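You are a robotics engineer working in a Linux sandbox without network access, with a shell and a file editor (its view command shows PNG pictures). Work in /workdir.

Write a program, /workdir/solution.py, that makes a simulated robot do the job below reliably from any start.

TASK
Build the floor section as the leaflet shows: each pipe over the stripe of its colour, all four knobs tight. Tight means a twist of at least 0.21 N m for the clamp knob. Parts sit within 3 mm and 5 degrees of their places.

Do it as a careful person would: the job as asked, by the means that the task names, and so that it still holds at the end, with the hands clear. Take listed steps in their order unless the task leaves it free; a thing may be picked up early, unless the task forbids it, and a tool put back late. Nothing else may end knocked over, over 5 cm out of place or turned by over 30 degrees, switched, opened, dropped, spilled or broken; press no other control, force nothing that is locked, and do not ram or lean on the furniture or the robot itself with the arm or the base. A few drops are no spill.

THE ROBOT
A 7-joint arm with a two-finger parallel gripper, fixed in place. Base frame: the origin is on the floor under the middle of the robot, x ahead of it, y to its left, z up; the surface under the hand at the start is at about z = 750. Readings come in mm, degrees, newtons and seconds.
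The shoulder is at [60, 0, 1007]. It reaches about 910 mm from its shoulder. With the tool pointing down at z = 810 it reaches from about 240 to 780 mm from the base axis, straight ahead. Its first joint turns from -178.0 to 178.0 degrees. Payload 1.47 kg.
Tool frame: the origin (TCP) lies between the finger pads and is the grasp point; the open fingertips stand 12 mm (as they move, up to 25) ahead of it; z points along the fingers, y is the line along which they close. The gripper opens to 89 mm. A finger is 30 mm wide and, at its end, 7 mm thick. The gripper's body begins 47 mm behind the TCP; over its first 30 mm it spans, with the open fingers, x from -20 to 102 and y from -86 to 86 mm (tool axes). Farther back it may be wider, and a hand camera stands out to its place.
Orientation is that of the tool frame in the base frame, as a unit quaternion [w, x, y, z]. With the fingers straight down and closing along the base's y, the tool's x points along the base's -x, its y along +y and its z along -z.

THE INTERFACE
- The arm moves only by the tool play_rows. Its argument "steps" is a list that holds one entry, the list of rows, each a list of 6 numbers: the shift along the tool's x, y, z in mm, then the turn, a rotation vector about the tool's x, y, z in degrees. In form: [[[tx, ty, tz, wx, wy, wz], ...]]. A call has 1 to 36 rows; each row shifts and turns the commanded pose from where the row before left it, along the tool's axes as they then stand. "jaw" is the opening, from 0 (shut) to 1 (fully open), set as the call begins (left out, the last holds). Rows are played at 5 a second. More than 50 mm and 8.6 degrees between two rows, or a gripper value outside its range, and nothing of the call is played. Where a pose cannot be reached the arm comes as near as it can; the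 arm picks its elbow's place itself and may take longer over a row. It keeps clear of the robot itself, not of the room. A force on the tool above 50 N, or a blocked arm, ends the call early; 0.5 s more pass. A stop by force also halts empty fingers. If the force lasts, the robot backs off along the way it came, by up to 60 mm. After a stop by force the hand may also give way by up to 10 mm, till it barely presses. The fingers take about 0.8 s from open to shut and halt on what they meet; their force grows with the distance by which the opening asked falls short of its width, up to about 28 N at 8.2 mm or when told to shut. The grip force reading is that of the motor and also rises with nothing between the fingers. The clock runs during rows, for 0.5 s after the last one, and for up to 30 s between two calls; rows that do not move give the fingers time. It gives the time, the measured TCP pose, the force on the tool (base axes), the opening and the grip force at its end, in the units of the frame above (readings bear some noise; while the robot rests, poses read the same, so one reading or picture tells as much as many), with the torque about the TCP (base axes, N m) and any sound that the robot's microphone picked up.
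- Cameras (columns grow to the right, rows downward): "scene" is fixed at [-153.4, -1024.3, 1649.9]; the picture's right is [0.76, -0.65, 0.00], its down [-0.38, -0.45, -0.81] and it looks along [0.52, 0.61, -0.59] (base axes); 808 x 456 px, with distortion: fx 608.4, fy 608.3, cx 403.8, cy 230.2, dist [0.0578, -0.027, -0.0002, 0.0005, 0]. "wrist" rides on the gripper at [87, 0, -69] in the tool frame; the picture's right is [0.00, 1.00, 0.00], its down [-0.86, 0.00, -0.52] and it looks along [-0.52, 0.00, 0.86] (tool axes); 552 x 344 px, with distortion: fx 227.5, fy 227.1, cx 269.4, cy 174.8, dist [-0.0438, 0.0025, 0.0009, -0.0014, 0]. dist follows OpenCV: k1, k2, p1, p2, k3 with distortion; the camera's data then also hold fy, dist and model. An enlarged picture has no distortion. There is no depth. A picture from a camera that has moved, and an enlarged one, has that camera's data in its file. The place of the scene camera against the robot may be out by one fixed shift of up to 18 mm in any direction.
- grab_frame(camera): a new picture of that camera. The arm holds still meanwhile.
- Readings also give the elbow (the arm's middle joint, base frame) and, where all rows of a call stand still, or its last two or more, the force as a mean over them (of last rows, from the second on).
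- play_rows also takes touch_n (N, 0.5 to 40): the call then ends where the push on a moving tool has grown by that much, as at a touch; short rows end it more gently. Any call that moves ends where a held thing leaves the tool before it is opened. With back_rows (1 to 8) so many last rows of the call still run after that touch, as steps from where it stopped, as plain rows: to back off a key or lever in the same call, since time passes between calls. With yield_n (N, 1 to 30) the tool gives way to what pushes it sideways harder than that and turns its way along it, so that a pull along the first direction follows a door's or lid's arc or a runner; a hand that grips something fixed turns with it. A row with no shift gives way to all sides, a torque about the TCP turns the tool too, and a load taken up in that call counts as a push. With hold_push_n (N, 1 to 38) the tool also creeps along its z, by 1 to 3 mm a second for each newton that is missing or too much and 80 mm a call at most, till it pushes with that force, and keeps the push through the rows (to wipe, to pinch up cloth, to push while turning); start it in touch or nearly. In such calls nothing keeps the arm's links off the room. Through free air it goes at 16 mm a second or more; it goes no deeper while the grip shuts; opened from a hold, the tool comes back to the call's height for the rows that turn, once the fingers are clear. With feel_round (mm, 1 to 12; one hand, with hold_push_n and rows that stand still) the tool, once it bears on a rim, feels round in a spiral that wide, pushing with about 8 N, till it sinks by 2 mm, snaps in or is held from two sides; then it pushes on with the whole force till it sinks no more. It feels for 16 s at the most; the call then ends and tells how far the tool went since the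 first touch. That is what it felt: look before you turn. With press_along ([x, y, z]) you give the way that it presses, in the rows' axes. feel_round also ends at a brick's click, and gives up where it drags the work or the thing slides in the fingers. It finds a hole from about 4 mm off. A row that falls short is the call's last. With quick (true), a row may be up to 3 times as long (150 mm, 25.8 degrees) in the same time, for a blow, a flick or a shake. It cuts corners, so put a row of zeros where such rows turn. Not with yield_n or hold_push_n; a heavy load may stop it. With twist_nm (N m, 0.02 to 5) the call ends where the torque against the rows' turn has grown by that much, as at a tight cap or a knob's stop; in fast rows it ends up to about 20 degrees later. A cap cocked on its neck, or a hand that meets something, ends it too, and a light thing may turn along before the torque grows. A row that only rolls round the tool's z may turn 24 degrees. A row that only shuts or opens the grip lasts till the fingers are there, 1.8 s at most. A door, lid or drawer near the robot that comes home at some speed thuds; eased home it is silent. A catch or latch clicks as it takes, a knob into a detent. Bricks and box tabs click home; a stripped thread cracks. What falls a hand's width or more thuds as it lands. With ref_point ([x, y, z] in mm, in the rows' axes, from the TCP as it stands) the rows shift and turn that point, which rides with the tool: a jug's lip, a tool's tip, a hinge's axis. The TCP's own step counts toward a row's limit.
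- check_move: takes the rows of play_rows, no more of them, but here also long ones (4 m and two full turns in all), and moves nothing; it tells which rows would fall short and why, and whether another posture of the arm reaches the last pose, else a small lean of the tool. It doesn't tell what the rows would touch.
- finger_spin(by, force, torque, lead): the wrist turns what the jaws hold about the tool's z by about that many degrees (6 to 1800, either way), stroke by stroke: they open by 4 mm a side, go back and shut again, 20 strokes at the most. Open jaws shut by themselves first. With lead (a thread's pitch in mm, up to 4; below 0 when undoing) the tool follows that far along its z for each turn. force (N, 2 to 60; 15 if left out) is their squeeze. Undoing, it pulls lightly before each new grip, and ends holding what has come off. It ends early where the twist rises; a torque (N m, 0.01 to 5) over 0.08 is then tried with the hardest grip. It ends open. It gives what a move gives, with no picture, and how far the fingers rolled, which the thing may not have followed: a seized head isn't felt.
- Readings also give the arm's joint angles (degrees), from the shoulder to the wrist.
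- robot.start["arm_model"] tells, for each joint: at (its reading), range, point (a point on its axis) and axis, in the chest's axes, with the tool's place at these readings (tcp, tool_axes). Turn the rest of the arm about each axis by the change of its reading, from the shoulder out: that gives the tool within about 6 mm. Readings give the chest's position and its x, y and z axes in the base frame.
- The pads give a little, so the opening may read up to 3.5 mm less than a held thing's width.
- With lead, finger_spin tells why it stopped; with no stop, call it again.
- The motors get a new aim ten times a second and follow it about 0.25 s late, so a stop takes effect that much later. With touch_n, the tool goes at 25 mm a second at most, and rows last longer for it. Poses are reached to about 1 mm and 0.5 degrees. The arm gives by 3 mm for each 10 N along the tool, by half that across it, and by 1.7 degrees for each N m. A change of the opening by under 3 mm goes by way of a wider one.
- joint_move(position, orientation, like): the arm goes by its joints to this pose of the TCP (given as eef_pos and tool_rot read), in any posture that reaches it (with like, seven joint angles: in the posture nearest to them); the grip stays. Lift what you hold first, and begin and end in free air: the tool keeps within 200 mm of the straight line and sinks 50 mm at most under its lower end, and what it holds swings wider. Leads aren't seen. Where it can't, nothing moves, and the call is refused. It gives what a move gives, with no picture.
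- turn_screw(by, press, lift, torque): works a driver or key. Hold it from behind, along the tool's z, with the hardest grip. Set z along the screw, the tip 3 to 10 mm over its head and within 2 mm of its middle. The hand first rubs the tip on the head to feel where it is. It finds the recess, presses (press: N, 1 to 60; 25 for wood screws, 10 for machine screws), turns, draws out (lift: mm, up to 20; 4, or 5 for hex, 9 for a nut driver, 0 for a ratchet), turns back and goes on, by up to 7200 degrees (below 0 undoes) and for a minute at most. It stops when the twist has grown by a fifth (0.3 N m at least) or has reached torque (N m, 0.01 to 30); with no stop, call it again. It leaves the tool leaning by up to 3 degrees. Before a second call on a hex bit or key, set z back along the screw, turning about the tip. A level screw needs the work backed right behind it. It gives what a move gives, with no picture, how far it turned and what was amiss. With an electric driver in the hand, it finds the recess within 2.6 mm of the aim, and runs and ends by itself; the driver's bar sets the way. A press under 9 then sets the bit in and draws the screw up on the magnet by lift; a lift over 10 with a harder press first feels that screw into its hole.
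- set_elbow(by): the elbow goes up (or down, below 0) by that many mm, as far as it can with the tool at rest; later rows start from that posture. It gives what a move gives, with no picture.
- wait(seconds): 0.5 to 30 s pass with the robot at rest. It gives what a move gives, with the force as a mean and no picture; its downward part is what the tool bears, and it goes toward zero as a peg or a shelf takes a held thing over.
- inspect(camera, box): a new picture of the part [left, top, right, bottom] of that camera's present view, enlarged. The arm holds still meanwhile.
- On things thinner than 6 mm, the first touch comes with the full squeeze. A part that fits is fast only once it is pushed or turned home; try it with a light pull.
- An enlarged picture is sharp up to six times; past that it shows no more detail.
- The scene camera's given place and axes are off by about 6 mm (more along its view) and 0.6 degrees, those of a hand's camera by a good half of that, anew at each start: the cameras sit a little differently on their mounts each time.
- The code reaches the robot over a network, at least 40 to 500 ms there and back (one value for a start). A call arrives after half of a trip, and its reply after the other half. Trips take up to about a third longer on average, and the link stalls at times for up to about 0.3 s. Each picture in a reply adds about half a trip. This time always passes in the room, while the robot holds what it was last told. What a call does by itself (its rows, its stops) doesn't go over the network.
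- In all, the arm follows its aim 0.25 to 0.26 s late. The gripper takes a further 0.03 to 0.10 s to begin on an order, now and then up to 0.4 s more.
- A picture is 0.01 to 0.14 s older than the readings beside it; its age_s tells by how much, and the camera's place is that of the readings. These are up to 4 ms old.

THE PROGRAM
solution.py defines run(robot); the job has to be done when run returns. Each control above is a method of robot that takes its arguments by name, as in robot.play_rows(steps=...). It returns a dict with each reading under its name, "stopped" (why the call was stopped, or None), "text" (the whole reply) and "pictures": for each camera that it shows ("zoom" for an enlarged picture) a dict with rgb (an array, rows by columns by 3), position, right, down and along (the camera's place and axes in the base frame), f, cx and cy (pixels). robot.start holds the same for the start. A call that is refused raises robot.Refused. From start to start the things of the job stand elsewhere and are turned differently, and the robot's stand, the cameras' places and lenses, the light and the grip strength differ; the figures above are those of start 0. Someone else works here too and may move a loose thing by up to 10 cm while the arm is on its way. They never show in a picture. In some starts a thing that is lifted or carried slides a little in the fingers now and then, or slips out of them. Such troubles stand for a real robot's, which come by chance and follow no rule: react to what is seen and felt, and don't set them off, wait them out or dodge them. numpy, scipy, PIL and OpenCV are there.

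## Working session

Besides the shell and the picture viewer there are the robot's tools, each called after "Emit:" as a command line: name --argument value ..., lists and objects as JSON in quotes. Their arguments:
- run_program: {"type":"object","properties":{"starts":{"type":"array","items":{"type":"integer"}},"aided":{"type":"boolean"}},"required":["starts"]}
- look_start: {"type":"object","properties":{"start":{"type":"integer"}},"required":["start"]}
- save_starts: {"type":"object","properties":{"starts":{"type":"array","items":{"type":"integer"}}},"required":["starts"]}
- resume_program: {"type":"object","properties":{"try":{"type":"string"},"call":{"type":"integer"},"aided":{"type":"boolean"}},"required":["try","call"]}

Start 0 reads:
clock: 0.0
eef_pos: [460.5, 46.0, 994.7]
tool_rot: [0.0, 0.0, 1.0, 0.0]
force: [-0.3, 0.2, -0.3]
moment: [0.02, -0.04, 0.04]
opening: 88.8
grasp_force: 0.0
joint angles: [67.6, -24.7, -53.2, 125.9, -20.7, 70.7, -155.8]
elbow: [61.9, -101.3, 1284.9]
chest position: [0.0, -0.2, 1007.0]
chest axes: [[1.0, 0.0004, 0.0], [-0.0004, 1.0, 0.0], [0.0, 0.0, 1.0]]
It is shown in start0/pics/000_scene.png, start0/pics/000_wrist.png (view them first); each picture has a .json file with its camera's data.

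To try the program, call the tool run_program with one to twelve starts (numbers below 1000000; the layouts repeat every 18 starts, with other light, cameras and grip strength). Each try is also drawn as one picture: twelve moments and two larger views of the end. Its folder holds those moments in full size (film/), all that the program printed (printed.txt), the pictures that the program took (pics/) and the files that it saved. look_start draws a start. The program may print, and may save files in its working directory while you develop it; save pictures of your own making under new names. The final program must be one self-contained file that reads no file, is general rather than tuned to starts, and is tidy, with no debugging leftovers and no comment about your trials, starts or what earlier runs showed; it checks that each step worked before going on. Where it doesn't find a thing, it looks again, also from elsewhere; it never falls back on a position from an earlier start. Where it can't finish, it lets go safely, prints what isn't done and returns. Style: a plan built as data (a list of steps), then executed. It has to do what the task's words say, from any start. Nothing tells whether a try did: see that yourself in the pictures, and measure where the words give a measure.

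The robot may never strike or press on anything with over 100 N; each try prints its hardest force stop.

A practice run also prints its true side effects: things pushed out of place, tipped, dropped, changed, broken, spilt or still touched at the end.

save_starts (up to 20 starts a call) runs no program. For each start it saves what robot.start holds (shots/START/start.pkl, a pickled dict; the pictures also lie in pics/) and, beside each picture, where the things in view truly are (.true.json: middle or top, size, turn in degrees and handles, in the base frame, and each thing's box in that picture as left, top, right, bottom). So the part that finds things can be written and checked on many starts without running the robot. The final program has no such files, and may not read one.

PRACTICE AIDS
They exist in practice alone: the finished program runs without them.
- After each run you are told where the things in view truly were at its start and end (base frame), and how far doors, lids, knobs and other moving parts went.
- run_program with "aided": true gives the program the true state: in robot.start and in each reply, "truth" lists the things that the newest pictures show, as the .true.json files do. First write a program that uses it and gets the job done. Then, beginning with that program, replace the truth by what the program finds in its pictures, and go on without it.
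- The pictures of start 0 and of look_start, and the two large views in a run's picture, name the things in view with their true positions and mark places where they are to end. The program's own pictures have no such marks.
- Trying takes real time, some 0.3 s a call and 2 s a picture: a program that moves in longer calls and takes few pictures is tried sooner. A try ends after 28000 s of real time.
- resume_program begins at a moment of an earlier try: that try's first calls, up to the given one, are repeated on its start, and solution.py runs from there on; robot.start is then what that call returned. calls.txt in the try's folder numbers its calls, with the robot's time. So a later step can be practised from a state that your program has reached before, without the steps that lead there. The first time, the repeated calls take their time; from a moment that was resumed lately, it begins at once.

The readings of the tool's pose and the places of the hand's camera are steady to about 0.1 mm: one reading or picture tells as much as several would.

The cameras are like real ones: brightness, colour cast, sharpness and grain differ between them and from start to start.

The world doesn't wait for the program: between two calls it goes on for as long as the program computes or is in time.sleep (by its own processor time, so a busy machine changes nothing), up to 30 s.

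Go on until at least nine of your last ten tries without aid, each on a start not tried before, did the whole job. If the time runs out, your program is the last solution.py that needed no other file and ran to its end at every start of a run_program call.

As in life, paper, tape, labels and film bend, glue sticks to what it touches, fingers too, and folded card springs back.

```bash
cd /workdir; ls -laR . | head -50; cat start0/pics/*.json; nproc; free -g; python3 -c "import sys,cv2,numpy,scipy;print(sys.version,cv2.__version__,numpy.__version__,scipy.__version__)"
```

```text
.:
total 16
drwxr-xr-x  4 agent agent 4096 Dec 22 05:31 .
drwxr-xr-x 22 root  root  4096 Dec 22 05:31 ..
drwxr-xr-x  2 agent agent 4096 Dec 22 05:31 pics
drwxr-xr-x  3 agent agent 4096 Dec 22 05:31 start0

./pics:
total 8
drwxr-xr-x 2 agent agent 4096 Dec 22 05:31 .
drwxr-xr-x 4 agent agent 4096 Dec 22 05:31 ..

./start0:
total 12
drwxr-xr-x 3 agent agent 4096 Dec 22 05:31 .
drwxr-xr-x 4 agent agent 4096 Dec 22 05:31 ..
drwxr-xr-x 2 agent agent 4096 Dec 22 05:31 pics

./start0/pics:
total 816
drwxr-xr-x 2 agent agent   4096 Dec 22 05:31 .
drwxr-xr-x 3 agent agent   4096 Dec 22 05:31 ..
-rw-r--r-- 1 agent agent    276 Jan  1  1970 000_scene.json
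-rw-r--r-- 1 agent agent 540737 Jan  1  1970 000_scene.png
-rw-r--r-- 1 agent agent    269 Jan  1  1970 000_wrist.json
-rw-r--r-- 1 agent agent 271169 Jan  1  1970 000_wrist.png
{"position": [-153.4, -1024.3, 1649.9], "right": [0.7619, -0.6477, 0.0], "down": [-0.3841, -0.4517, -0.8053], "along": [0.5216, 0.6135, -0.5929], "f": 608.4, "cx": 403.8, "cy": 230.2, "fy": 608.3, "dist": [0.0578, -0.027, -0.0002, 0.0005, 0], "model": "radial", "age_s": 0.05}{"position": [372.3, 46.2, 1064.1], "right": [-0.0001, 1.0, -0.0003], "down": [0.856, 0.0002, 0.517], "along": [0.517, -0.0001, -0.856], "f": 227.5, "cx": 269.4, "cy": 174.8, "fy": 227.1, "dist": [-0.0438, 0.0025, 0.0009, -0.0014, 0], "model": "radial", "age_s": 0.035}2
               total        used        free      shared  buff/cache   available
Mem:               3           0           3           0           0           3
Swap:              0           0           0
3.13.15 (main, Aug  5 2026, 12:25:43) [GCC 15.3.0] 4.12.0 2.3.5 1.16.1
```

View /workdir/start0/pics/000_scene.png

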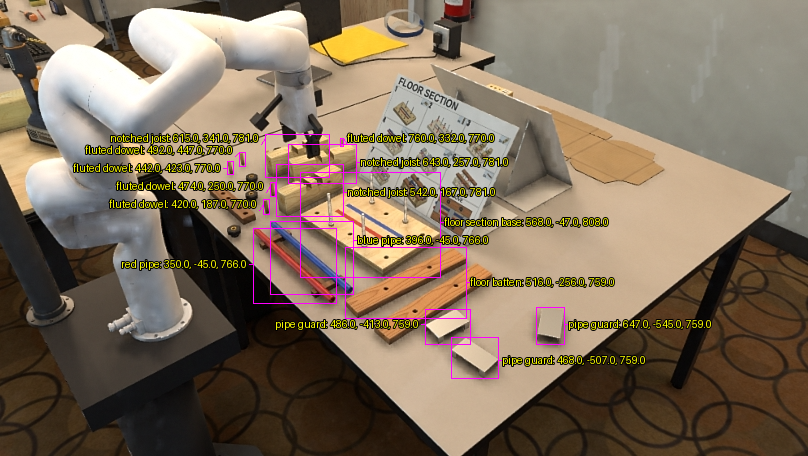

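View /workdir/start0/pics/000_wrist.png

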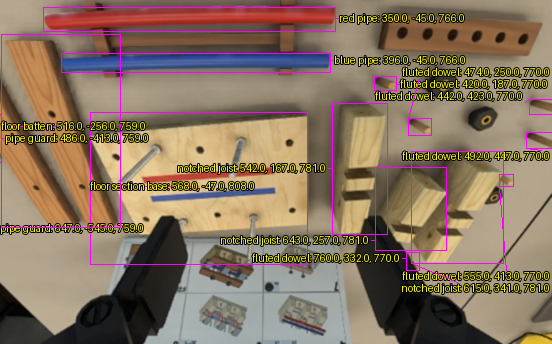

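Emit:
save_starts --starts '[0,1,2,3,4,5,6,7,8,9,10,11,12,13,14,15,16,17]'

```text
shots/0: start.pkl, pics/000_scene.true.json, pics/000_wrist.true.json
shots/1: start.pkl, pics/000_scene.true.json, pics/000_wrist.true.json
shots/2: start.pkl, pics/000_scene.true.json, pics/000_wrist.true.json
shots/3: start.pkl, pics/000_scene.true.json, pics/000_wrist.true.json
shots/4: start.pkl, pics/000_scene.true.json, pics/000_wrist.true.json
shots/5: start.pkl, pics/000_scene.true.json, pics/000_wrist.true.json
shots/6: start.pkl, pics/000_scene.true.json, pics/000_wrist.true.json
shots/7: start.pkl, pics/000_scene.true.json, pics/000_wrist.true.json
shots/8: start.pkl, pics/000_scene.true.json, pics/000_wrist.true.json
shots/9: start.pkl, pics/000_scene.true.json, pics/000_wrist.true.json
shots/10: start.pkl, pics/000_scene.true.json, pics/000_wrist.true.json
shots/11: start.pkl, pics/000_scene.true.json, pics/000_wrist.true.json
shots/12: start.pkl, pics/000_scene.true.json, pics/000_wrist.true.json
shots/13: start.pkl, pics/000_scene.true.json, pics/000_wrist.true.json
shots/14: start.pkl, pics/000_scene.true.json, pics/000_wrist.true.json
shots/15: start.pkl, pics/000_scene.true.json, pics/000_wrist.true.json
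shots/16: start.pkl, pics/000_scene.true.json, pics/000_wrist.true.json
shots/17: start.pkl, pics/000_scene.true.json, pics/000_wrist.true.json
```

Emit:
look_start --start 1

```text
clock: 0.0
eef_pos: [532.2, 32.4, 1033.6]
tool_rot: [0.0, 0.0, 1.0, 0.0]
force: [0.4, -0.9, 0.6]
moment: [-0.01, 0.03, -0.01]
opening: 88.6
grasp_force: 0.1
joint angles: [100.6, -29.8, -80.1, 105.7, -29.7, 81.3, -153.0]
elbow: [132.6, -125.9, 1269.6]
chest position: [-0.1, 0.0, 1007.0]
chest axes: [[1.0, 0.0004, 0.0], [-0.0004, 1.0, 0.0], [0.0, 0.0, 1.0]]
pictures: runs/002_start1/pics/000_scene.png, runs/002_start1/pics/000_wrist.png
```

```bash
cd /workdir; ls -R shots/0 runs; cat shots/0/pics/000_scene.true.json; echo; cat shots/0/pics/000_wrist.true.json; python3 -c "
import pickle
d=pickle.load(open('shots/0/start.pkl','rb'))
for k,v in d.items():
    if k=='pictures':
        for c,p in v.items(): print(c,{a:(b.shape if a=='rgb' else b) for a,b in p.items()})
    else: print(k,repr(v))
"
```

```text
runs:
002_start1

runs/002_start1:
pics

runs/002_start1/pics:
000_scene.json
000_scene.png
000_wrist.json
000_wrist.png

shots/0:
pics
start.pkl

shots/0/pics:
000_scene.json
000_scene.png
000_scene.true.json
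000_wrist.json
000_wrist.png
000_wrist.true.json
{"time_s": 0.0, "things": [{"name": "floor section base", "centre": [568.0, -47.0, 808.0], "size": [300.0, 190.0, 117.0], "yaw": -85.0, "tilt": 0, "foot_top_z": [750.0, 867.0], "box": [300, 172, 440, 277]}, {"name": "fluted dowel", "centre": [420.0, 187.0, 770.0], "size": [10.0, 10.0, 40.0], "yaw": 3.0, "tilt": 0, "foot_top_z": [750.0, 790.0], "box": [263, 199, 269, 214]}, {"name": "fluted dowel", "centre": [442.0, 423.0, 770.0], "size": [10.0, 10.0, 40.0], "yaw": -107.0, "tilt": 0, "foot_top_z": [750.0, 790.0], "box": [227, 161, 233, 174]}, {"name": "fluted dowel", "centre": [760.0, 332.0, 770.0], "size": [10.0, 10.0, 40.0], "yaw": -59.0, "tilt": 0, "foot_top_z": [750.0, 790.0], "box": [340, 138, 343, 146]}, {"name": "fluted dowel", "centre": [492.0, 447.0, 770.0], "size": [10.0, 10.0, 40.0], "yaw": 45.0, "tilt": 0, "foot_top_z": [750.0, 790.0], "box": [239, 152, 245, 166]}, {"name": "fluted dowel", "centre": [474.0, 250.0, 770.0], "size": [10.0, 10.0, 40.0], "yaw": 153.0, "tilt": 0, "foot_top_z": [750.0, 790.0], "box": [270, 182, 275, 196]}, {"name": "fluted dowel", "centre": [555.0, 413.0, 770.0], "size": [10.0, 10.0, 40.0], "yaw": -50.0, "tilt": 0, "foot_top_z": [750.0, 790.0]}, {"name": "notched joist", "centre": [542.0, 167.0, 781.0], "size": [38.0, 186.0, 63.0], "yaw": -86.0, "tilt": 0, "foot_top_z": [750.0, 813.0], "box": [276, 164, 343, 216]}, {"name": "pipe guard", "centre": [486.0, -413.0, 759.0], "size": [44.0, 80.0, 19.0], "yaw": -95.0, "tilt": 0, "foot_top_z": [750.0, 768.0], "box": [425, 309, 470, 344]}, {"name": "notched joist", "centre": [643.0, 257.0, 781.0], "size": [38.0, 186.0, 63.0], "yaw": 78.0, "tilt": 0, "foot_top_z": [750.0, 813.0], "box": [288, 144, 356, 183]}, {"name": "pipe guard", "centre": [647.0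, -545.0, 759.0], "size": [44.0, 80.0, 19.0], "yaw": 123.0, "tilt": 0, "foot_top_z": [750.0, 768.0], "box": [536, 307, 564, 344]}, {"name": "notched joist", "centre": [615.0, 341.0, 781.0], "size": [38.0, 186.0, 63.0], "yaw": -92.0, "tilt": 0, "foot_top_z": [750.0, 813.0], "box": [265, 134, 329, 177]}, {"name": "pipe guard", "centre": [468.0, -507.0, 759.0], "size": [44.0, 80.0, 19.0], "yaw": 6.0, "tilt": 0, "foot_top_z": [750.0, 768.0], "box": [451, 337, 498, 378]}, {"name": "red pipe", "centre": [350.0, -45.0, 766.0], "size": [320.0, 16.0, 16.0], "yaw": -90.0, "tilt": 0, "foot_top_z": [758.0, 774.0], "box": [253, 228, 336, 303]}, {"name": "blue pipe", "centre": [396.0, -45.0, 766.0], "size": [320.0, 16.0, 16.0], "yaw": -90.0, "tilt": 0, "foot_top_z": [758.0, 774.0], "box": [270, 221, 353, 294]}, {"name": "floor batten", "centre": [516.0, -256.0, 759.0], "size": [300.0, 50.0, 18.0], "yaw": -4.0, "tilt": 0, "foot_top_z": [750.0, 768.0], "box": [345, 247, 466, 318]}]}
{"time_s": 0.0, "things": [{"name": "floor section base", "centre": [568.0, -47.0, 808.0], "size": [300.0, 190.0, 117.0], "yaw": -85.0, "tilt": 0, "foot_top_z": [750.0, 867.0], "box": [90, 112, 307, 264]}, {"name": "fluted dowel", "centre": [420.0, 187.0, 770.0], "size": [10.0, 10.0, 40.0], "yaw": 3.0, "tilt": 0, "foot_top_z": [750.0, 790.0], "box": [374, 76, 396, 90]}, {"name": "fluted dowel", "centre": [442.0, 423.0, 770.0], "size": [10.0, 10.0, 40.0], "yaw": -107.0, "tilt": 0, "foot_top_z": [750.0, 790.0], "box": [529, 99, 560, 114]}, {"name": "fluted dowel", "centre": [760.0, 332.0, 770.0], "size": [10.0, 10.0, 40.0], "yaw": -59.0, "tilt": 0, "foot_top_z": [750.0, 790.0], "box": [406, 252, 419, 270]}, {"name": "fluted dowel", "centre": [492.0, 447.0, 770.0], "size": [10.0, 10.0, 40.0], "yaw": 45.0, "tilt":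 0, "foot_top_z": [750.0, 790.0], "box": [526, 132, 557, 148]}, {"name": "fluted dowel", "centre": [474.0, 250.0, 770.0], "size": [10.0, 10.0, 40.0], "yaw": 153.0, "tilt": 0, "foot_top_z": [750.0, 790.0], "box": [408, 118, 431, 135]}, {"name": "fluted dowel", "centre": [555.0, 413.0, 770.0], "size": [10.0, 10.0, 40.0], "yaw": -50.0, "tilt": 0, "foot_top_z": [750.0, 790.0], "box": [499, 174, 513, 186]}, {"name": "notched joist", "centre": [542.0, 167.0, 781.0], "size": [38.0, 186.0, 63.0], "yaw": -86.0, "tilt": 0, "foot_top_z": [750.0, 813.0], "box": [332, 103, 387, 234]}, {"name": "pipe guard", "centre": [486.0, -413.0, 759.0], "size": [44.0, 80.0, 19.0], "yaw": -95.0, "tilt": 0, "foot_top_z": [750.0, 768.0], "box": [-26, 114, 1, 162]}, {"name": "notched joist", "centre": [643.0, 257.0, 781.0], "size": [38.0, 186.0, 63.0], "yaw": 78.0, "tilt": 0, "foot_top_z": [750.0, 813.0], "box": [375, 167, 446, 250]}, {"name": "pipe guard", "centre": [647.0, -545.0, 759.0], "size": [44.0, 80.0, 19.0], "yaw": 123.0, "tilt": 0, "foot_top_z": [750.0, 768.0], "box": [-26, 216, -7, 235]}, {"name": "notched joist", "centre": [615.0, 341.0, 781.0], "size": [38.0, 186.0, 63.0], "yaw": -92.0, "tilt": 0, "foot_top_z": [750.0, 813.0], "box": [411, 151, 503, 263]}, {"name": "pipe guard", "centre": [468.0, -507.0, 759.0], "size": [44.0, 80.0, 19.0], "yaw": 6.0, "tilt": 0, "foot_top_z": [750.0, 768.0]}, {"name": "red pipe", "centre": [350.0, -45.0, 766.0], "size": [320.0, 16.0, 16.0], "yaw": -90.0, "tilt": 0, "foot_top_z": [758.0, 774.0], "box": [43, 7, 335, 31]}, {"name": "blue pipe", "centre": [396.0, -45.0, 766.0], "size": [320.0, 16.0, 16.0], "yaw": -90.0, "tilt": 0, "foot_top_z": [758.0, 774.0], "box": [61, 53, 330, 72]}, {"name": "floor batten", "centre": [516.0, -256.0, 759.0], "size": [300.0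, 50.0, 18.0], "yaw": -4.0, "tilt": 0, "foot_top_z": [750.0, 768.0], "box": [1, 34, 120, 227]}]}stopped None
text 'clock: 0.0\neef_pos: [460.5, 46.0, 994.7]\ntool_rot: [0.0, 0.0, 1.0, 0.0]\nforce: [-0.3, 0.2, -0.3]\nmoment: [0.02, -0.04, 0.04]\nopening: 88.8\ngrasp_force: 0.0\njoint angles: [67.6, -24.7, -53.2, 125.9, -20.7, 70.7, -155.8]\nelbow: [61.9, -101.3, 1284.9]\nchest position: [0.0, -0.2, 1007.0]\nchest axes: [[1.0, 0.0004, 0.0], [-0.0004, 1.0, 0.0], [0.0, 0.0, 1.0]]'
clock 0.0
eef_pos [460.5, 46.0, 994.7]
tool_rot [0.0, 0.0, 1.0, 0.0]
force [-0.3, 0.2, -0.3]
moment [0.02, -0.04, 0.04]
opening 88.8
grasp_force 0.0
joint angles [67.6, -24.7, -53.2, 125.9, -20.7, 70.7, -155.8]
elbow [61.9, -101.3, 1284.9]
chest position [0.0, -0.2, 1007.0]
chest axes [[1.0, 0.0004, 0.0], [-0.0004, 1.0, 0.0], [0.0, 0.0, 1.0]]
scene {'position': array([ -153.4, -1024.3,  1649.9]), 'right': array([ 0.7619, -0.6477,  0.    ]), 'down': array([-0.3841, -0.4517, -0.8053]), 'along': array([ 0.5216,  0.6135, -0.5929]), 'f': 608.4, 'cx': 403.8, 'cy': 230.2, 'fy': 608.3, 'dist': array([ 0.0578, -0.027 , -0.0002,  0.0005,  0.    ]), 'model': 'radial', 'age_s': 0.05, 'rgb': (456, 808, 3)}
wrist {'position': array([ 372.3,   46.2, 1064.1]), 'right': array([-1.e-04,  1.e+00, -3.e-04]), 'down': array([8.56e-01, 2.00e-04, 5.17e-01]), 'along': array([ 5.17e-01, -1.00e-04, -8.56e-01]), 'f': 227.5, 'cx': 269.4, 'cy': 174.8, 'fy': 227.1, 'dist': array([-0.0438,  0.0025,  0.0009, -0.0014,  0.    ]), 'model': 'radial', 'age_s': 0.035, 'rgb': (344, 552, 3)}
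arm_model {'at': [67.63, -24.65, -53.2, 125.9, -20.74, 70.68, -155.77], 'range': [[-175.0, 175.0], [-116.0, 118.0], [-175.0, 175.0], [-3.0, 181.0], [-175.0, 175.0], [-95.0, 178.0], [-175.0, 175.0]], 'point': [[60.0, 0.0, 0.0], [60.0, 0.0, 0.0], [13.5, -113.0, 266.3], [63.2, -102.6, 279.4], [391.1, 14.8, 234.6], [391.1, 14.8, 234.6], [460.5, 46.0, 137.6]], 'axis': [[0.0, 0.0, 1.0], [-0.9247, 0.3806, 0.0], [-0.1588, -0.3857, 0.9088], [-0.2769, 0.901, 0.334], [0.8608, 0.3871, -0.3306], [-0.4102, 0.912, -0.0003], [0.0004, -0.0001, -1.0]], 'slides': [False, False, False, False, False, False, False], 'tcp': [460.6, 45.9, -12.2], 'tool_axes': [[-1.0, 0.0001, -0.0004], [0.0001, 1.0, -0.0001], [0.0004, -0.0001, -1.0]]}
```

View /workdir/runs/002_start1/pics/000_scene.png

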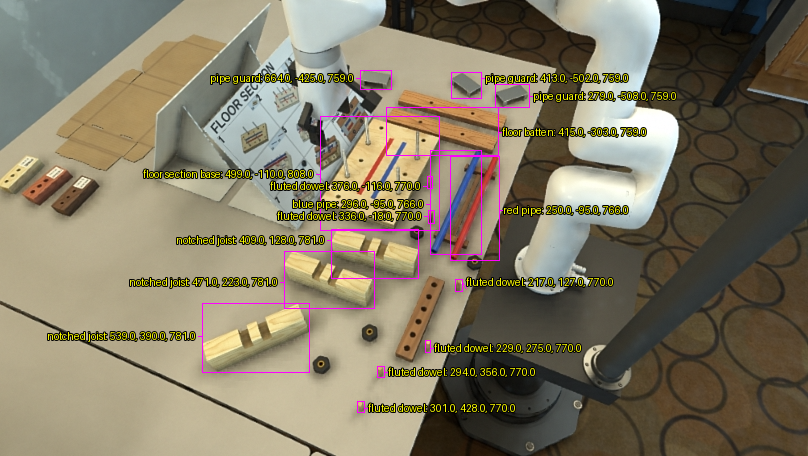

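View /workdir/runs/002_start1/pics/000_wrist.png

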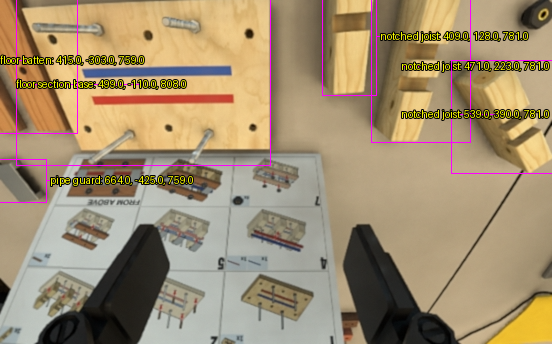

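```bash
cd /workdir; cat > solution.py <<'EOF'
import numpy as np
def run(robot):
    r=robot.inspect(camera="scene", box=[370,60,540,250])
    print(r["text"]); print({k:(v.shape if k=='rgb' else v) for k,v in r['pictures']['zoom'].items()})
    r=robot.inspect(camera="scene", box=[290,160,450,280])
    r=robot.inspect(camera="scene", box=[200,120,370,240])
    r=robot.inspect(camera="scene", box=[410,290,580,390])
    r=robot.play_rows(steps=[[[-20,-20,-10,0,0,0]]*5])
    print(r["text"], r.keys(), r['pictures'].keys())
    r=robot.inspect(camera="wrist", box=[100,100,400,344])
    print(r["text"]); print({k:(v.shape if k=='rgb' else v) for k,v in r['pictures']['zoom'].items()})
    print([a for a in dir(robot)])
    print(r.get('truth'))
EOF
```

```text
(no output)
```

Emit:
run_program --starts '[0]' --aided true

```text
start 0: the program ran to its end; ended at 3 s after 6 calls; force stops 0; side effects: none; picture: runs/003_start0/film.png
truly, at the start (base frame, mm): floor section base middle [568.0, -47.0, 808.0], turned -85.0 degrees; fluted dowel middle [420.0, 187.0, 770.0], turned 3.0 degrees; fluted dowel middle [442.0, 423.0, 770.0], turned -107.0 degrees; fluted dowel middle [760.0, 332.0, 770.0], turned -59.0 degrees; fluted dowel middle [492.0, 447.0, 770.0], turned 45.0 degrees; fluted dowel middle [474.0, 250.0, 770.0], turned 153.0 degrees; fluted dowel middle [555.0, 413.0, 770.0], turned -50.0 degrees; notched joist middle [542.0, 167.0, 781.0], turned -86.0 degrees; pipe guard middle [486.0, -413.0, 759.0], turned -95.0 degrees; notched joist middle [643.0, 257.0, 781.0], turned 78.0 degrees; pipe guard middle [647.0, -545.0, 759.0], turned 123.0 degrees; notched joist middle [615.0, 341.0, 781.0], turned -92.0 degrees; pipe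 guard middle [468.0, -507.0, 759.0], turned 6.0 degrees; red pipe middle [350.0, -45.0, 766.0], turned -90.0 degrees; blue pipe middle [396.0, -45.0, 766.0], turned -90.0 degrees; floor batten middle [516.0, -256.0, 759.0], turned -4.0 degrees
truly, at the end (base frame, mm): floor section base middle [568.0, -47.0, 808.0], turned -85.0 degrees; fluted dowel middle [420.0, 187.0, 770.0], turned 3.0 degrees; fluted dowel middle [442.0, 423.0, 770.0], turned -107.0 degrees; fluted dowel middle [760.0, 332.0, 770.0], turned -59.0 degrees; fluted dowel middle [492.0, 447.0, 770.0], turned 45.0 degrees; fluted dowel middle [474.0, 250.0, 770.0], turned 153.0 degrees; notched joist middle [542.0, 167.0, 781.0], turned -86.0 degrees; pipe guard middle [486.0, -413.0, 759.0], turned -95.0 degrees; notched joist middle [643.0, 257.0, 781.0], turned 78.0 degrees; pipe guard middle [647.0, -545.0, 759.0], turned 123.0 degrees; notched joist middle [615.0, 341.0, 781.0], turned -92.0 degrees; pipe guard middle [468.0, -507.0, 759.0], turned 6.0 degrees; red pipe middle [350.0, -45.0, 766.0], turned -90.0 degrees; blue pipe middle [396.0, -45.0, 766.0], turned -90.0 degrees; floor batten middle [516.0, -256.0, 759.0], turned -4.0 degrees; floor batten middle [519.0, -344.0, 759.0], turned 1.0 degrees
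'__le__', '__lt__', '__module__', '__ne__', '__new__', '__reduce__', '__reduce_ex__', '__repr__', '__setattr__', '__sizeof__', '__static_attributes__', '__str__', '__subclasshook__', '__weakref__', '_answer', '_n', 'start']
[{'name': 'floor section base', 'centre': [568.0, -47.0, 808.0], 'size': [300.0, 190.0, 117.0], 'yaw': -85.0, 'tilt': 0, 'foot_top_z': [750.0, 867.0]}, {'name': 'fluted dowel', 'centre': [420.0, 187.0, 770.0], 'size': [10.0, 10.0, 40.0], 'yaw': 3.0, 'tilt': 0, 'foot_top_z': [750.0, 790.0]}, {'name': 'fluted dowel', 'centre': [442.0, 423.0, 770.0], 'size': [10.0, 10.0, 40.0], 'yaw': -107.0, 'tilt': 0, 'foot_top_z': [750.0, 790.0]}, {'name': 'fluted dowel', 'centre': [760.0, 332.0, 770.0], 'size': [10.0, 10.0, 40.0], 'yaw': -59.0, 'tilt': 0, 'foot_top_z': [750.0, 790.0]}, {'name': 'fluted dowel', 'centre': [492.0, 447.0, 770.0], 'size': [10.0, 10.0, 40.0], 'yaw': 45.0, 'tilt': 0, 'foot_top_z': [750.0, 790.0]}, {'name': 'fluted dowel', 'centre': [474.0, 250.0, 770.0], 'size': [10.0, 10.0, 40.0], 'yaw': 153.0, 'tilt': 0, 'foot_top_z': [750.0, 790.0]}, {'name': 'fluted dowel', 'centre': [555.0, 413.0, 770.0], 'size': [10.0, 10.0, 40.0], 'yaw': -50.0, 'tilt': 0, 'foot_top_z': [750.0, 790.0]}, {'name': 'notched joist', 'centre': [542.0, 167.0, 781.0], 'size': [38.0, 186.0, 63.0], 'yaw': -86.0, 'tilt': 0, 'foot_top_z': [750.0, 813.0]}, {'name': 'pipe guard', 'centre': [486.0, -413.0, 759.0], 'size': [44.0, 80.0, 19.0], 'yaw': -95.0, 'tilt': 0, 'foot_top_z': [750.0, 768.0]}, {'name': 'notched joist', 'centre': [643.0, 257.0, 781.0], 'size': [38.0, 186.0, 63.0], 'yaw': 78.0, 'tilt': 0, 'foot_top_z': [750.0, 813.0]}, {'name': 'pipe guard', 'centre': [647.0, -545.0, 759.0], 'size': [44.0, 80.0, 19.0], 'yaw': 123.0, 'tilt': 0, 'foot_top_z': [750.0, 768.0]}, {'name':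 'notched joist', 'centre': [615.0, 341.0, 781.0], 'size': [38.0, 186.0, 63.0], 'yaw': -92.0, 'tilt': 0, 'foot_top_z': [750.0, 813.0]}, {'name': 'pipe guard', 'centre': [468.0, -507.0, 759.0], 'size': [44.0, 80.0, 19.0], 'yaw': 6.0, 'tilt': 0, 'foot_top_z': [750.0, 768.0]}, {'name': 'red pipe', 'centre': [350.0, -45.0, 766.0], 'size': [320.0, 16.0, 16.0], 'yaw': -90.0, 'tilt': 0, 'foot_top_z': [758.0, 774.0]}, {'name': 'blue pipe', 'centre': [396.0, -45.0, 766.0], 'size': [320.0, 16.0, 16.0], 'yaw': -90.0, 'tilt': 0, 'foot_top_z': [758.0, 774.0]}, {'name': 'floor batten', 'centre': [516.0, -256.0, 759.0], 'size': [300.0, 50.0, 18.0], 'yaw': -4.0, 'tilt': 0, 'foot_top_z': [750.0, 768.0]}]
```

```bash
cd /workdir; ls -R runs/003_start0; cat runs/003_start0/printed.txt | cut -c1-600; cat runs/003_start0/calls.txt; python3 -c "
from PIL import Image;import glob
for f in sorted(glob.glob('runs/003_start0/pics/*.png')): print(f,Image.open(f).size)"
```

```text
runs/003_start0:
calls.txt
film
film.png
pics
printed.txt
solution.py

runs/003_start0/film:
00_0s.png
01_0s.png
02_0s.png
03_0s.png
04_0s.png
05_0s.png
06_3s.png
07_3s.png
08_3s.png
09_3s.png
10_3s.png
11_3s.png

runs/003_start0/pics:
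000_scene.json
000_scene.png
000_wrist.json
000_wrist.png
001_zoom.json
001_zoom.png
002_zoom.json
002_zoom.png
003_zoom.json
003_zoom.png
004_zoom.json
004_zoom.png
006_zoom.json
006_zoom.png
2.41 times; it has an f, cx and cy of its own
{'position': array([ -153.4, -1024.3,  1649.9]), 'right': array([ 0.7619, -0.6477,  0.    ]), 'down': array([-0.3841, -0.4517, -0.8053]), 'along': array([ 0.5216,  0.6135, -0.5929]), 'f': 1463.6, 'cx': 281.3, 'cy': 407.6, 'age_s': 0.033, 'rgb': (455, 808, 3)}
clock: 2.7
eef_pos: [560.0, -53.9, 1045.5]
tool_rot: [0.0, 0.0, 1.0, 0.0]
force: [0.2, 0.3, -0.4]
moment: [0.01, 0.02, 0.0]
opening: 88.8
grasp_force: 0.0
joint angles: [102.8, -21.0, -96.6, 97.8, -21.1, 80.3, -170.6]
elbow: [133.9, -96.7, 1280.5]
joints allow a turn about the tool's z of: [360.0, -30.0]
chest position: [0.0, -0.2, 1007.0]
chest axes: [[1.0, 0.0, 0.0], [0.0, 1.0, 0.0], [0.0, 0.0, 1.0]] dict_keys(['stopped', 'text', 'clock', 'eef_pos', 'tool_rot', 'force', 'moment', 'opening', 'grasp_force', 'joint angles', 'elbow', "joints allow a turn about the tool's z of", 'chest position', 'chest axes', 'truth', 'pictures']) dict_keys([])
1.36 times; it has an f, cx and cy of its own
{'position': array([ 471.7,  -53.6, 1114.9]), 'right': array([-2.e-04,  1.e+00, -4.e-04]), 'down': array([8.559e-01, 4.000e-04, 5.170e-01]), 'along': array([ 5.170e-01, -3.000e-04, -8.559e-01]), 'f': 309.6, 'cx': 303.7, 'cy': 105.0, 'age_s': 0.035, 'rgb': (347, 552, 3)}
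['Refused', '__class__', '__delattr__', '__dict__', '__dir__', '__doc__', '__eq__', '__firstlineno__', '__format__', '__ge__', '__getattr__', '__getattribute__', '__getstate__', '__gt__', '__hash__', '__init__', '__init_subclass__', '__le__', '__lt__', '__module__', '__ne__', '__new__', '__reduce__', '__reduce_ex__', '__repr__', '__setattr__', '__sizeof__', '__static_attributes__', '__str__', '__subclasshook__', '__weakref__', '_answer', '_n', 'start']
[{'name': 'floor section base', 'centre': [568.0, -47.0, 808.0], 'size': [300.0, 190.0, 117.0], 'yaw': -85.0, 'tilt': 0, 'foot_top_z': [750.0, 867.0]}, {'name': 'fluted dowel', 'centre': [420.0, 187.0, 770.0], 'size': [10.0, 10.0, 40.0], 'yaw': 3.0, 'tilt': 0, 'foot_top_z': [750.0, 790.0]}, {'name': 'fluted dowel', 'centre': [442.0, 423.0, 770.0], 'size': [10.0, 10.0, 40.0], 'yaw': -107.0, 'tilt': 0, 'foot_top_z': [750.0, 790.0]}, {'name': 'fluted dowel', 'centre': [760.0, 332.0, 770.0], 'size': [10.0, 10.0, 40.0], 'yaw': -59.0, 'tilt': 0, 'foot_top_z': [750.0, 790.0]}, {'name': 'fluted dowel'
1 0.1 s inspect
2 0.1 s inspect
3 0.2 s inspect
4 0.3 s inspect
5 2.7 s play_rows
6 2.7 s inspect
runs/003_start0/pics/000_scene.png (808, 456)
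runs/003_start0/pics/000_wrist.png (552, 344)
runs/003_start0/pics/001_zoom.png (808, 455)
runs/003_start0/pics/002_zoom.png (808, 455)
runs/003_start0/pics/003_zoom.png (808, 455)
runs/003_start0/pics/004_zoom.png (808, 455)
runs/003_start0/pics/006_zoom.png (552, 347)
```

View /workdir/runs/003_start0/film.png

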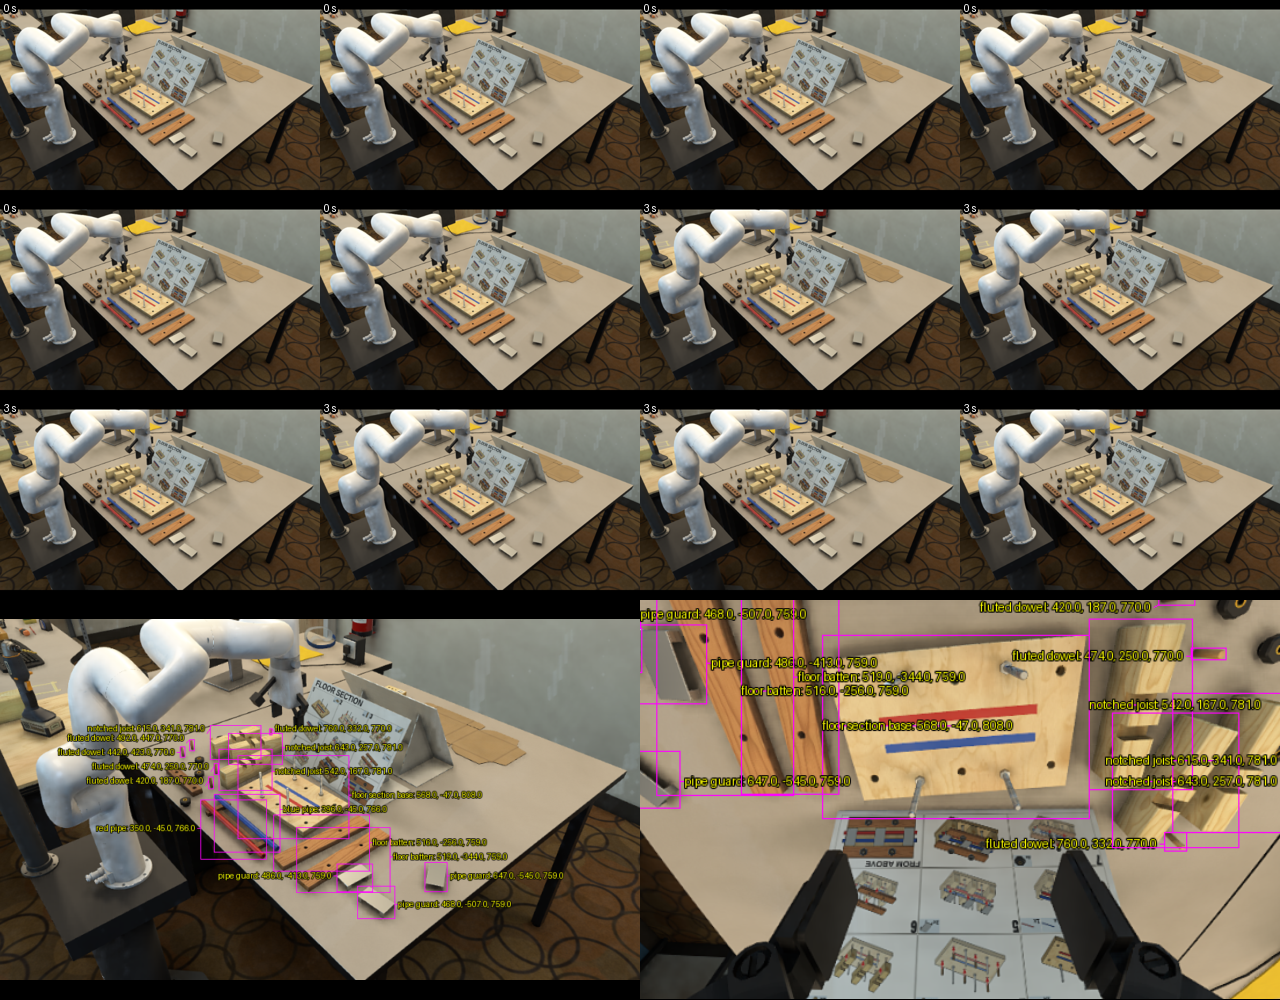

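View /workdir/runs/003_start0/pics/001_zoom.png

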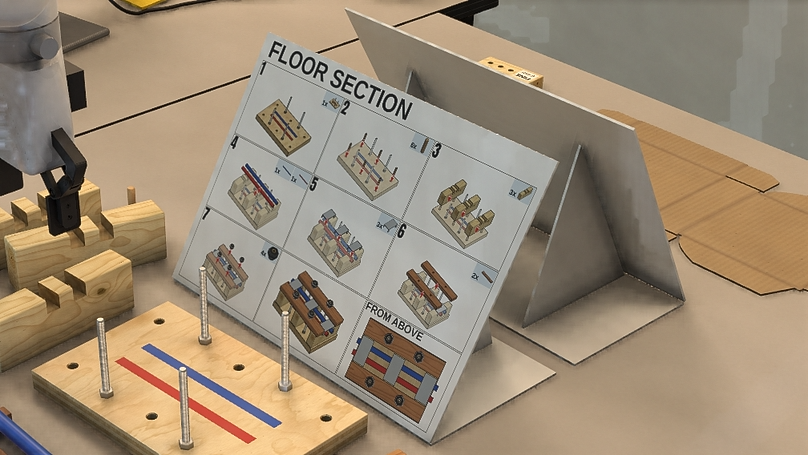

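View /workdir/runs/003_start0/pics/002_zoom.png

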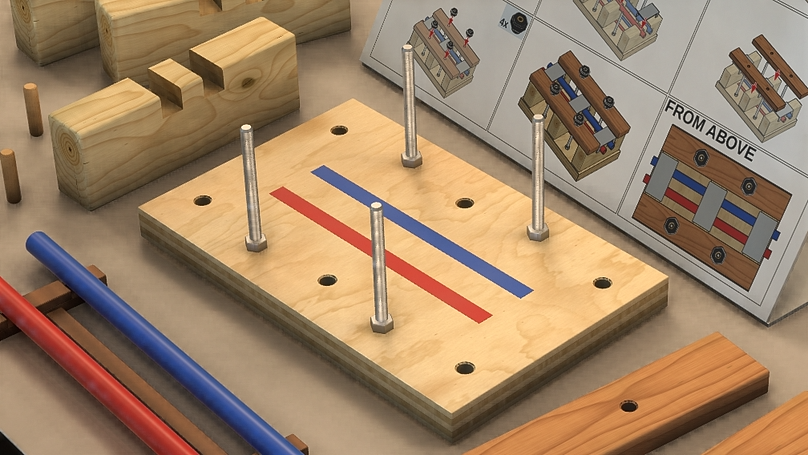

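View /workdir/runs/003_start0/pics/003_zoom.png

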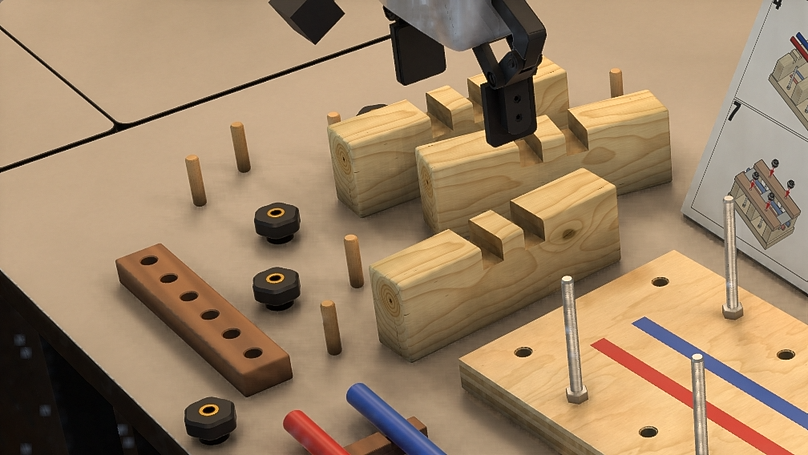

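View /workdir/runs/003_start0/pics/004_zoom.png

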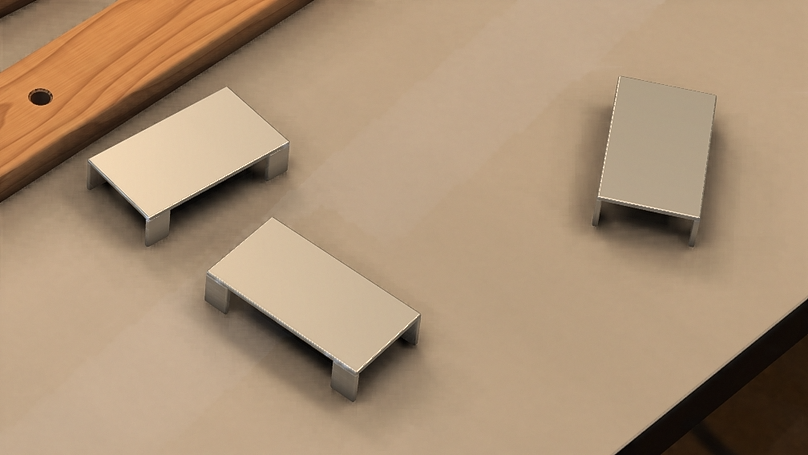

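```bash
cd /workdir; cat > solution.py <<'EOF'
import numpy as np
def run(robot):
    r=robot.play_rows(steps=[[[-20,-20,-10,0,0,0]]*5])
    for y in (150,200,250,290):
        for x in (170,250,320):
            robot.inspect(camera="wrist", box=[x,y+5,x+92,y+54])
    for b in ([380,70,515,146],[380,110,515,186],[380,160,515,236]):
        robot.inspect(camera="scene", box=b)
EOF
python3 - <<'EOF'
import pickle,numpy as np
from PIL import Image
ims=[pickle.load(open(f'shots/{i}/start.pkl','rb')) for i in range(18)]
for k in range(3):
    W=Image.new('RGB',(808*2,456*3))
    for j in range(6):
        W.paste(Image.fromarray(ims[k*6+j]['pictures']['scene']['rgb']),((j%2)*808,(j//2)*456))
    W.save(f'pics/m_scene{k}.png')
for i,d in enumerate(ims):
    s=d['pictures']['scene'];w=d['pictures']['wrist']
    print(i,d['eef_pos'],d['tool_rot'],s['position'],s['f'],s['rgb'].shape,w['f'],w['cx'],w['cy'],w['rgb'].shape,np.round(w['position']-d['eef_pos'],1),w['along'],d['joint angles'],d['chest position'])
EOF
```

```text
0 [460.5, 46.0, 994.7] [0.0, 0.0, 1.0, 0.0] [ -153.4 -1024.3  1649.9] 608.4 (456, 808, 3) 227.5 269.4 174.8 (344, 552, 3) [-88.2   0.2  69.4] [ 5.17e-01 -1.00e-04 -8.56e-01] [67.6, -24.7, -53.2, 125.9, -20.7, 70.7, -155.8] [0.0, -0.2, 1007.0]
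1 [532.2, 32.4, 1033.6] [0.0, 0.0, 1.0, 0.0] [ 135.1  607.3 1673.2] 476.8 (456, 808, 3) 227.5 269.4 174.8 (344, 552, 3) [-85.2   0.4  69.4] [ 5.175e-01  6.000e-04 -8.557e-01] [100.6, -29.8, -80.1, 105.7, -29.7, 81.3, -153.0] [-0.1, 0.0, 1007.0]
2 [397.5, 346.6, 1055.4] [0.0, 0.0, 1.0, 0.0] [  19.8 -526.9 1707.3] 512.4 (456, 808, 3) 227.5 269.4 174.8 (344, 552, 3) [-88.5  -0.1  69.3] [ 5.176e-01  4.000e-04 -8.556e-01] [45.6, 0.8, 0.1, 101.5, 0.0, 77.7, -134.3] [0.1, 0.2, 1007.0]
3 [445.9, 124.2, 1015.8] [0.0, 0.0, 1.0, 0.0] [  -45.1 -1051.8  1571.3] 608.4 (456, 808, 3) 227.5 269.4 174.8 (344, 552, 3) [-87.6  -0.6  69.4] [ 5.177e-01  1.000e-04 -8.555e-01] [76.1, -23.3, -50.1, 122.8, -18.5, 73.4, -146.2] [-0.0, -0.1, 1007.1]
4 [461.8, 32.8, 1013.0] [0.0, 0.0, 1.0, 0.0] [ -51.4  601.8 1674.3] 429.6 (456, 808, 3) 227.5 269.4 174.8 (344, 552, 3) [-85.7   0.4  69.2] [ 5.167e-01  4.000e-04 -8.561e-01] [52.9, -20.1, -42.4, 123.9, -14.1, 71.8, -163.2] [0.1, 0.1, 1006.9]
5 [268.3, -272.6, 1028.4] [0.0, 0.0, 1.0, 0.0] [  89.2  608.7 1683.9] 404.1 (456, 808, 3) 227.5 269.4 174.8 (344, 552, 3) [-85.6  -1.5  69.4] [ 5.164e-01  6.000e-04 -8.563e-01] [-52.5, -26.5, -0.1, 132.1, -0.1, 74.4, 127.4] [0.1, -0.2, 1007.0]
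6 [426.2, 105.8, 1078.7] [0.0, 0.0, 1.0, 0.0] [  90.2  924.4 1346. ] 519.3 (456, 808, 3) 227.5 269.4 174.8 (344, 552, 3) [-85.5  -1.   69.3] [ 5.175e-01  3.000e-04 -8.557e-01] [72.6, -28.7, -43.6, 116.9, -19.4, 85.0, -145.5] [0.1, -0.0, 1006.9]
7 [402.9, 228.0, 1045.8] [0.0, 0.0, 1.0, 0.0] [-293.4 -883.1 1609.6] 608.4 (456, 808, 3) 227.5 269.4 174.8 (344, 552, 3) [-86.   -0.7  69.4] [ 0.5161 -0.0012 -0.8566] [48.0, -13.5, -12.8, 117.7, -3.1, 75.4, -143.7] [0.1, -0.0, 1006.9]
8 [448.4, -104.3, 1048.3] [0.0, 0.0, 1.0, 0.0] [ -25.8 -841.2 1430.8] 497.0 (456, 808, 3) 227.5 269.4 174.8 (344, 552, 3) [-88.4   0.6  69.2] [ 5.164e-01 -7.000e-04 -8.563e-01] [-42.4, -16.5, 23.8, 119.0, 6.8, 76.3, 158.9] [0.0, 0.0, 1007.0]
9 [468.5, -256.1, 997.5] [0.0, 0.0, 1.0, 0.0] [  87.3 1039.4 1488.1] 467.7 (456, 808, 3) 227.5 269.4 174.8 (344, 552, 3) [-87.5   0.5  69.4] [ 5.160e-01  5.000e-04 -8.566e-01] [-26.5, 1.3, -5.6, 110.3, 0.1, 68.3, 147.8] [-0.1, -0.1, 1006.9]
10 [291.6, 410.7, 1100.4] [0.0, 0.0, 1.0, 0.0] [ 242.4 -527.6 1664.9] 418.1 (456, 808, 3) 227.5 269.4 174.8 (344, 552, 3) [-86.1  -1.1  69.3] [ 0.517   0.0011 -0.856 ] [60.1, -1.0, 0.5, 96.2, 0.0, 84.8, -119.5] [-0.1, -0.2, 1006.8]
11 [384.2, -74.9, 1061.6] [0.0, 0.0, 1.0, 0.0] [  99.9  868.7 1996. ] 510.1 (456, 808, 3) 227.5 269.4 174.8 (344, 552, 3) [-87.6  -0.7  69.3] [ 5.174e-01  3.000e-04 -8.558e-01] [-33.8, -29.9, 16.0, 128.0, 8.0, 81.0, 158.8] [-0.0, -0.1, 1007.1]
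12 [274.8, 232.8, 1006.9] [0.0, 0.0, 1.0, 0.0] [-164.7 1100.4 2258. ] 608.4 (456, 808, 3) 227.5 269.4 174.8 (344, 552, 3) [-85.2   0.3  69.5] [ 5.182e-01  8.000e-04 -8.552e-01] [46.4, -31.6, 0.7, 139.3, 0.4, 72.3, -133.1] [-0.0, 0.1, 1007.2]
13 [452.6, -283.4, 1013.2] [0.0, 0.0, 1.0, 0.0] [  72.4  863.1 1913.7] 558.2 (456, 808, 3) 227.5 269.4 174.8 (344, 552, 3) [-87.7   0.5  69.6] [ 5.154e-01 -2.000e-04 -8.569e-01] [-30.4, 1.3, -5.5, 107.8, 0.1, 70.9, 144.1] [0.0, -0.1, 1007.2]
14 [394.6, -241.9, 1088.9] [0.0, -0.001, 1.0, 0.0] [-163.5  888.5 1780.5] 608.4 (456, 808, 3) 227.5 269.4 174.8 (344, 552, 3) [-87.8   0.5  69.2] [ 0.5176  0.0019 -0.8556] [-39.6, -12.7, 3.2, 110.3, 0.7, 82.4, 143.4] [0.0, -0.2, 1007.0]
15 [417.3, -199.9, 1032.7] [0.0, 0.0, 1.0, 0.0] [-100.1  584.4 1724.3] 441.2 (456, 808, 3) 227.5 269.4 174.8 (344, 552, 3) [-86.1  -1.9  69.4] [ 5.158e-01 -7.000e-04 -8.567e-01] [-38.6, -13.6, 8.5, 120.2, 2.1, 73.2, 149.0] [0.1, -0.2, 1007.0]
16 [454.6, -86.6, 994.7] [0.0, 0.0, 1.0, 0.0] [ 216.9  724.4 1601.7] 384.2 (456, 808, 3) 227.5 269.4 174.8 (344, 552, 3) [-87.8  -0.8  69.4] [ 5.171e-01  4.000e-04 -8.559e-01] [-98.5, -48.9, 64.8, 123.2, 43.3, 84.8, 131.0] [-0.1, 0.0, 1007.0]
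17 [449.6, -102.0, 1064.1] [0.0, 0.0, 1.0, 0.0] [-1.300e+00  9.299e+02  1.855e+03] 608.4 (456, 808, 3) 227.5 269.4 174.8 (344, 552, 3) [-88.    0.3  69.4] [ 5.163e-01  8.000e-04 -8.565e-01] [-42.1, -16.4, 23.6, 116.3, 6.6, 78.9, 159.3] [-0.0, 0.1, 1007.1]
```

Emit:
run_program --starts '[0]'

```text
start 0: the program ran to its end; ended at 3 s after 16 calls; force stops 0; side effects: none; picture: runs/004_start0/film.png
truly, at the start (base frame, mm): floor section base middle [568.0, -47.0, 808.0], turned -85.0 degrees; fluted dowel middle [420.0, 187.0, 770.0], turned 3.0 degrees; fluted dowel middle [442.0, 423.0, 770.0], turned -107.0 degrees; fluted dowel middle [760.0, 332.0, 770.0], turned -59.0 degrees; fluted dowel middle [492.0, 447.0, 770.0], turned 45.0 degrees; fluted dowel middle [474.0, 250.0, 770.0], turned 153.0 degrees; fluted dowel middle [555.0, 413.0, 770.0], turned -50.0 degrees; notched joist middle [542.0, 167.0, 781.0], turned -86.0 degrees; pipe guard middle [486.0, -413.0, 759.0], turned -95.0 degrees; notched joist middle [643.0, 257.0, 781.0], turned 78.0 degrees; pipe guard middle [647.0, -545.0, 759.0], turned 123.0 degrees; notched joist middle [615.0, 341.0, 781.0], turned -92.0 degrees; pipe guard middle [468.0, -507.0, 759.0], turned 6.0 degrees; red pipe middle [350.0, -45.0, 766.0], turned -90.0 degrees; blue pipe middle [396.0, -45.0, 766.0], turned -90.0 degrees; floor batten middle [516.0, -256.0, 759.0], turned -4.0 degrees
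truly, at the end (base frame, mm): floor section base middle [568.0, -47.0, 808.0], turned -85.0 degrees; fluted dowel middle [420.0, 187.0, 770.0], turned 3.0 degrees; fluted dowel middle [442.0, 423.0, 770.0], turned -107.0 degrees; fluted dowel middle [760.0, 332.0, 770.0], turned -59.0 degrees; fluted dowel middle [492.0, 447.0, 770.0], turned 45.0 degrees; fluted dowel middle [474.0, 250.0, 770.0], turned 153.0 degrees; notched joist middle [542.0, 167.0, 781.0], turned -86.0 degrees; pipe guard middle [486.0, -413.0, 759.0], turned -95.0 degrees; notched joist middle [643.0, 257.0, 781.0], turned 78.0 degrees; pipe guard middle [647.0, -545.0, 759.0], turned 123.0 degrees; notched joist middle [615.0, 341.0, 781.0], turned -92.0 degrees; pipe guard middle [468.0, -507.0, 759.0], turned 6.0 degrees; red pipe middle [350.0, -45.0, 766.0], turned -90.0 degrees; blue pipe middle [396.0, -45.0, 766.0], turned -90.0 degrees; floor batten middle [516.0, -256.0, 759.0], turned -4.0 degrees; floor batten middle [519.0, -344.0, 759.0], turned 1.0 degrees
```

```bash
cd /workdir; ls runs/004_start0/pics | grep png; python3 - <<'EOF'
from PIL import Image
import glob
fs=sorted(glob.glob('runs/004_start0/pics/*zoom.png'))
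ims=[Image.open(f) for f in fs]
print([i.size for i in ims])
w,h=ims[0].size
W=Image.new('RGB',(w*3,h*3))
for j in range(3,12):
    k=11-j
    W.paste(ims[j].rotate(180),((k%3)*w,(k//3)*h))
W.save('pics/leaf.png')
EOF
```

```text
000_scene.png
000_wrist.png
002_zoom.png
003_zoom.png
004_zoom.png
005_zoom.png
006_zoom.png
007_zoom.png
008_zoom.png
009_zoom.png
010_zoom.png
011_zoom.png
012_zoom.png
013_zoom.png
014_zoom.png
015_zoom.png
016_zoom.png
[(552, 347), (552, 347), (552, 347), (552, 347), (552, 347), (552, 347), (552, 347), (552, 347), (552, 347), (552, 347), (552, 347), (552, 347), (808, 455), (808, 455), (808, 455)]
```

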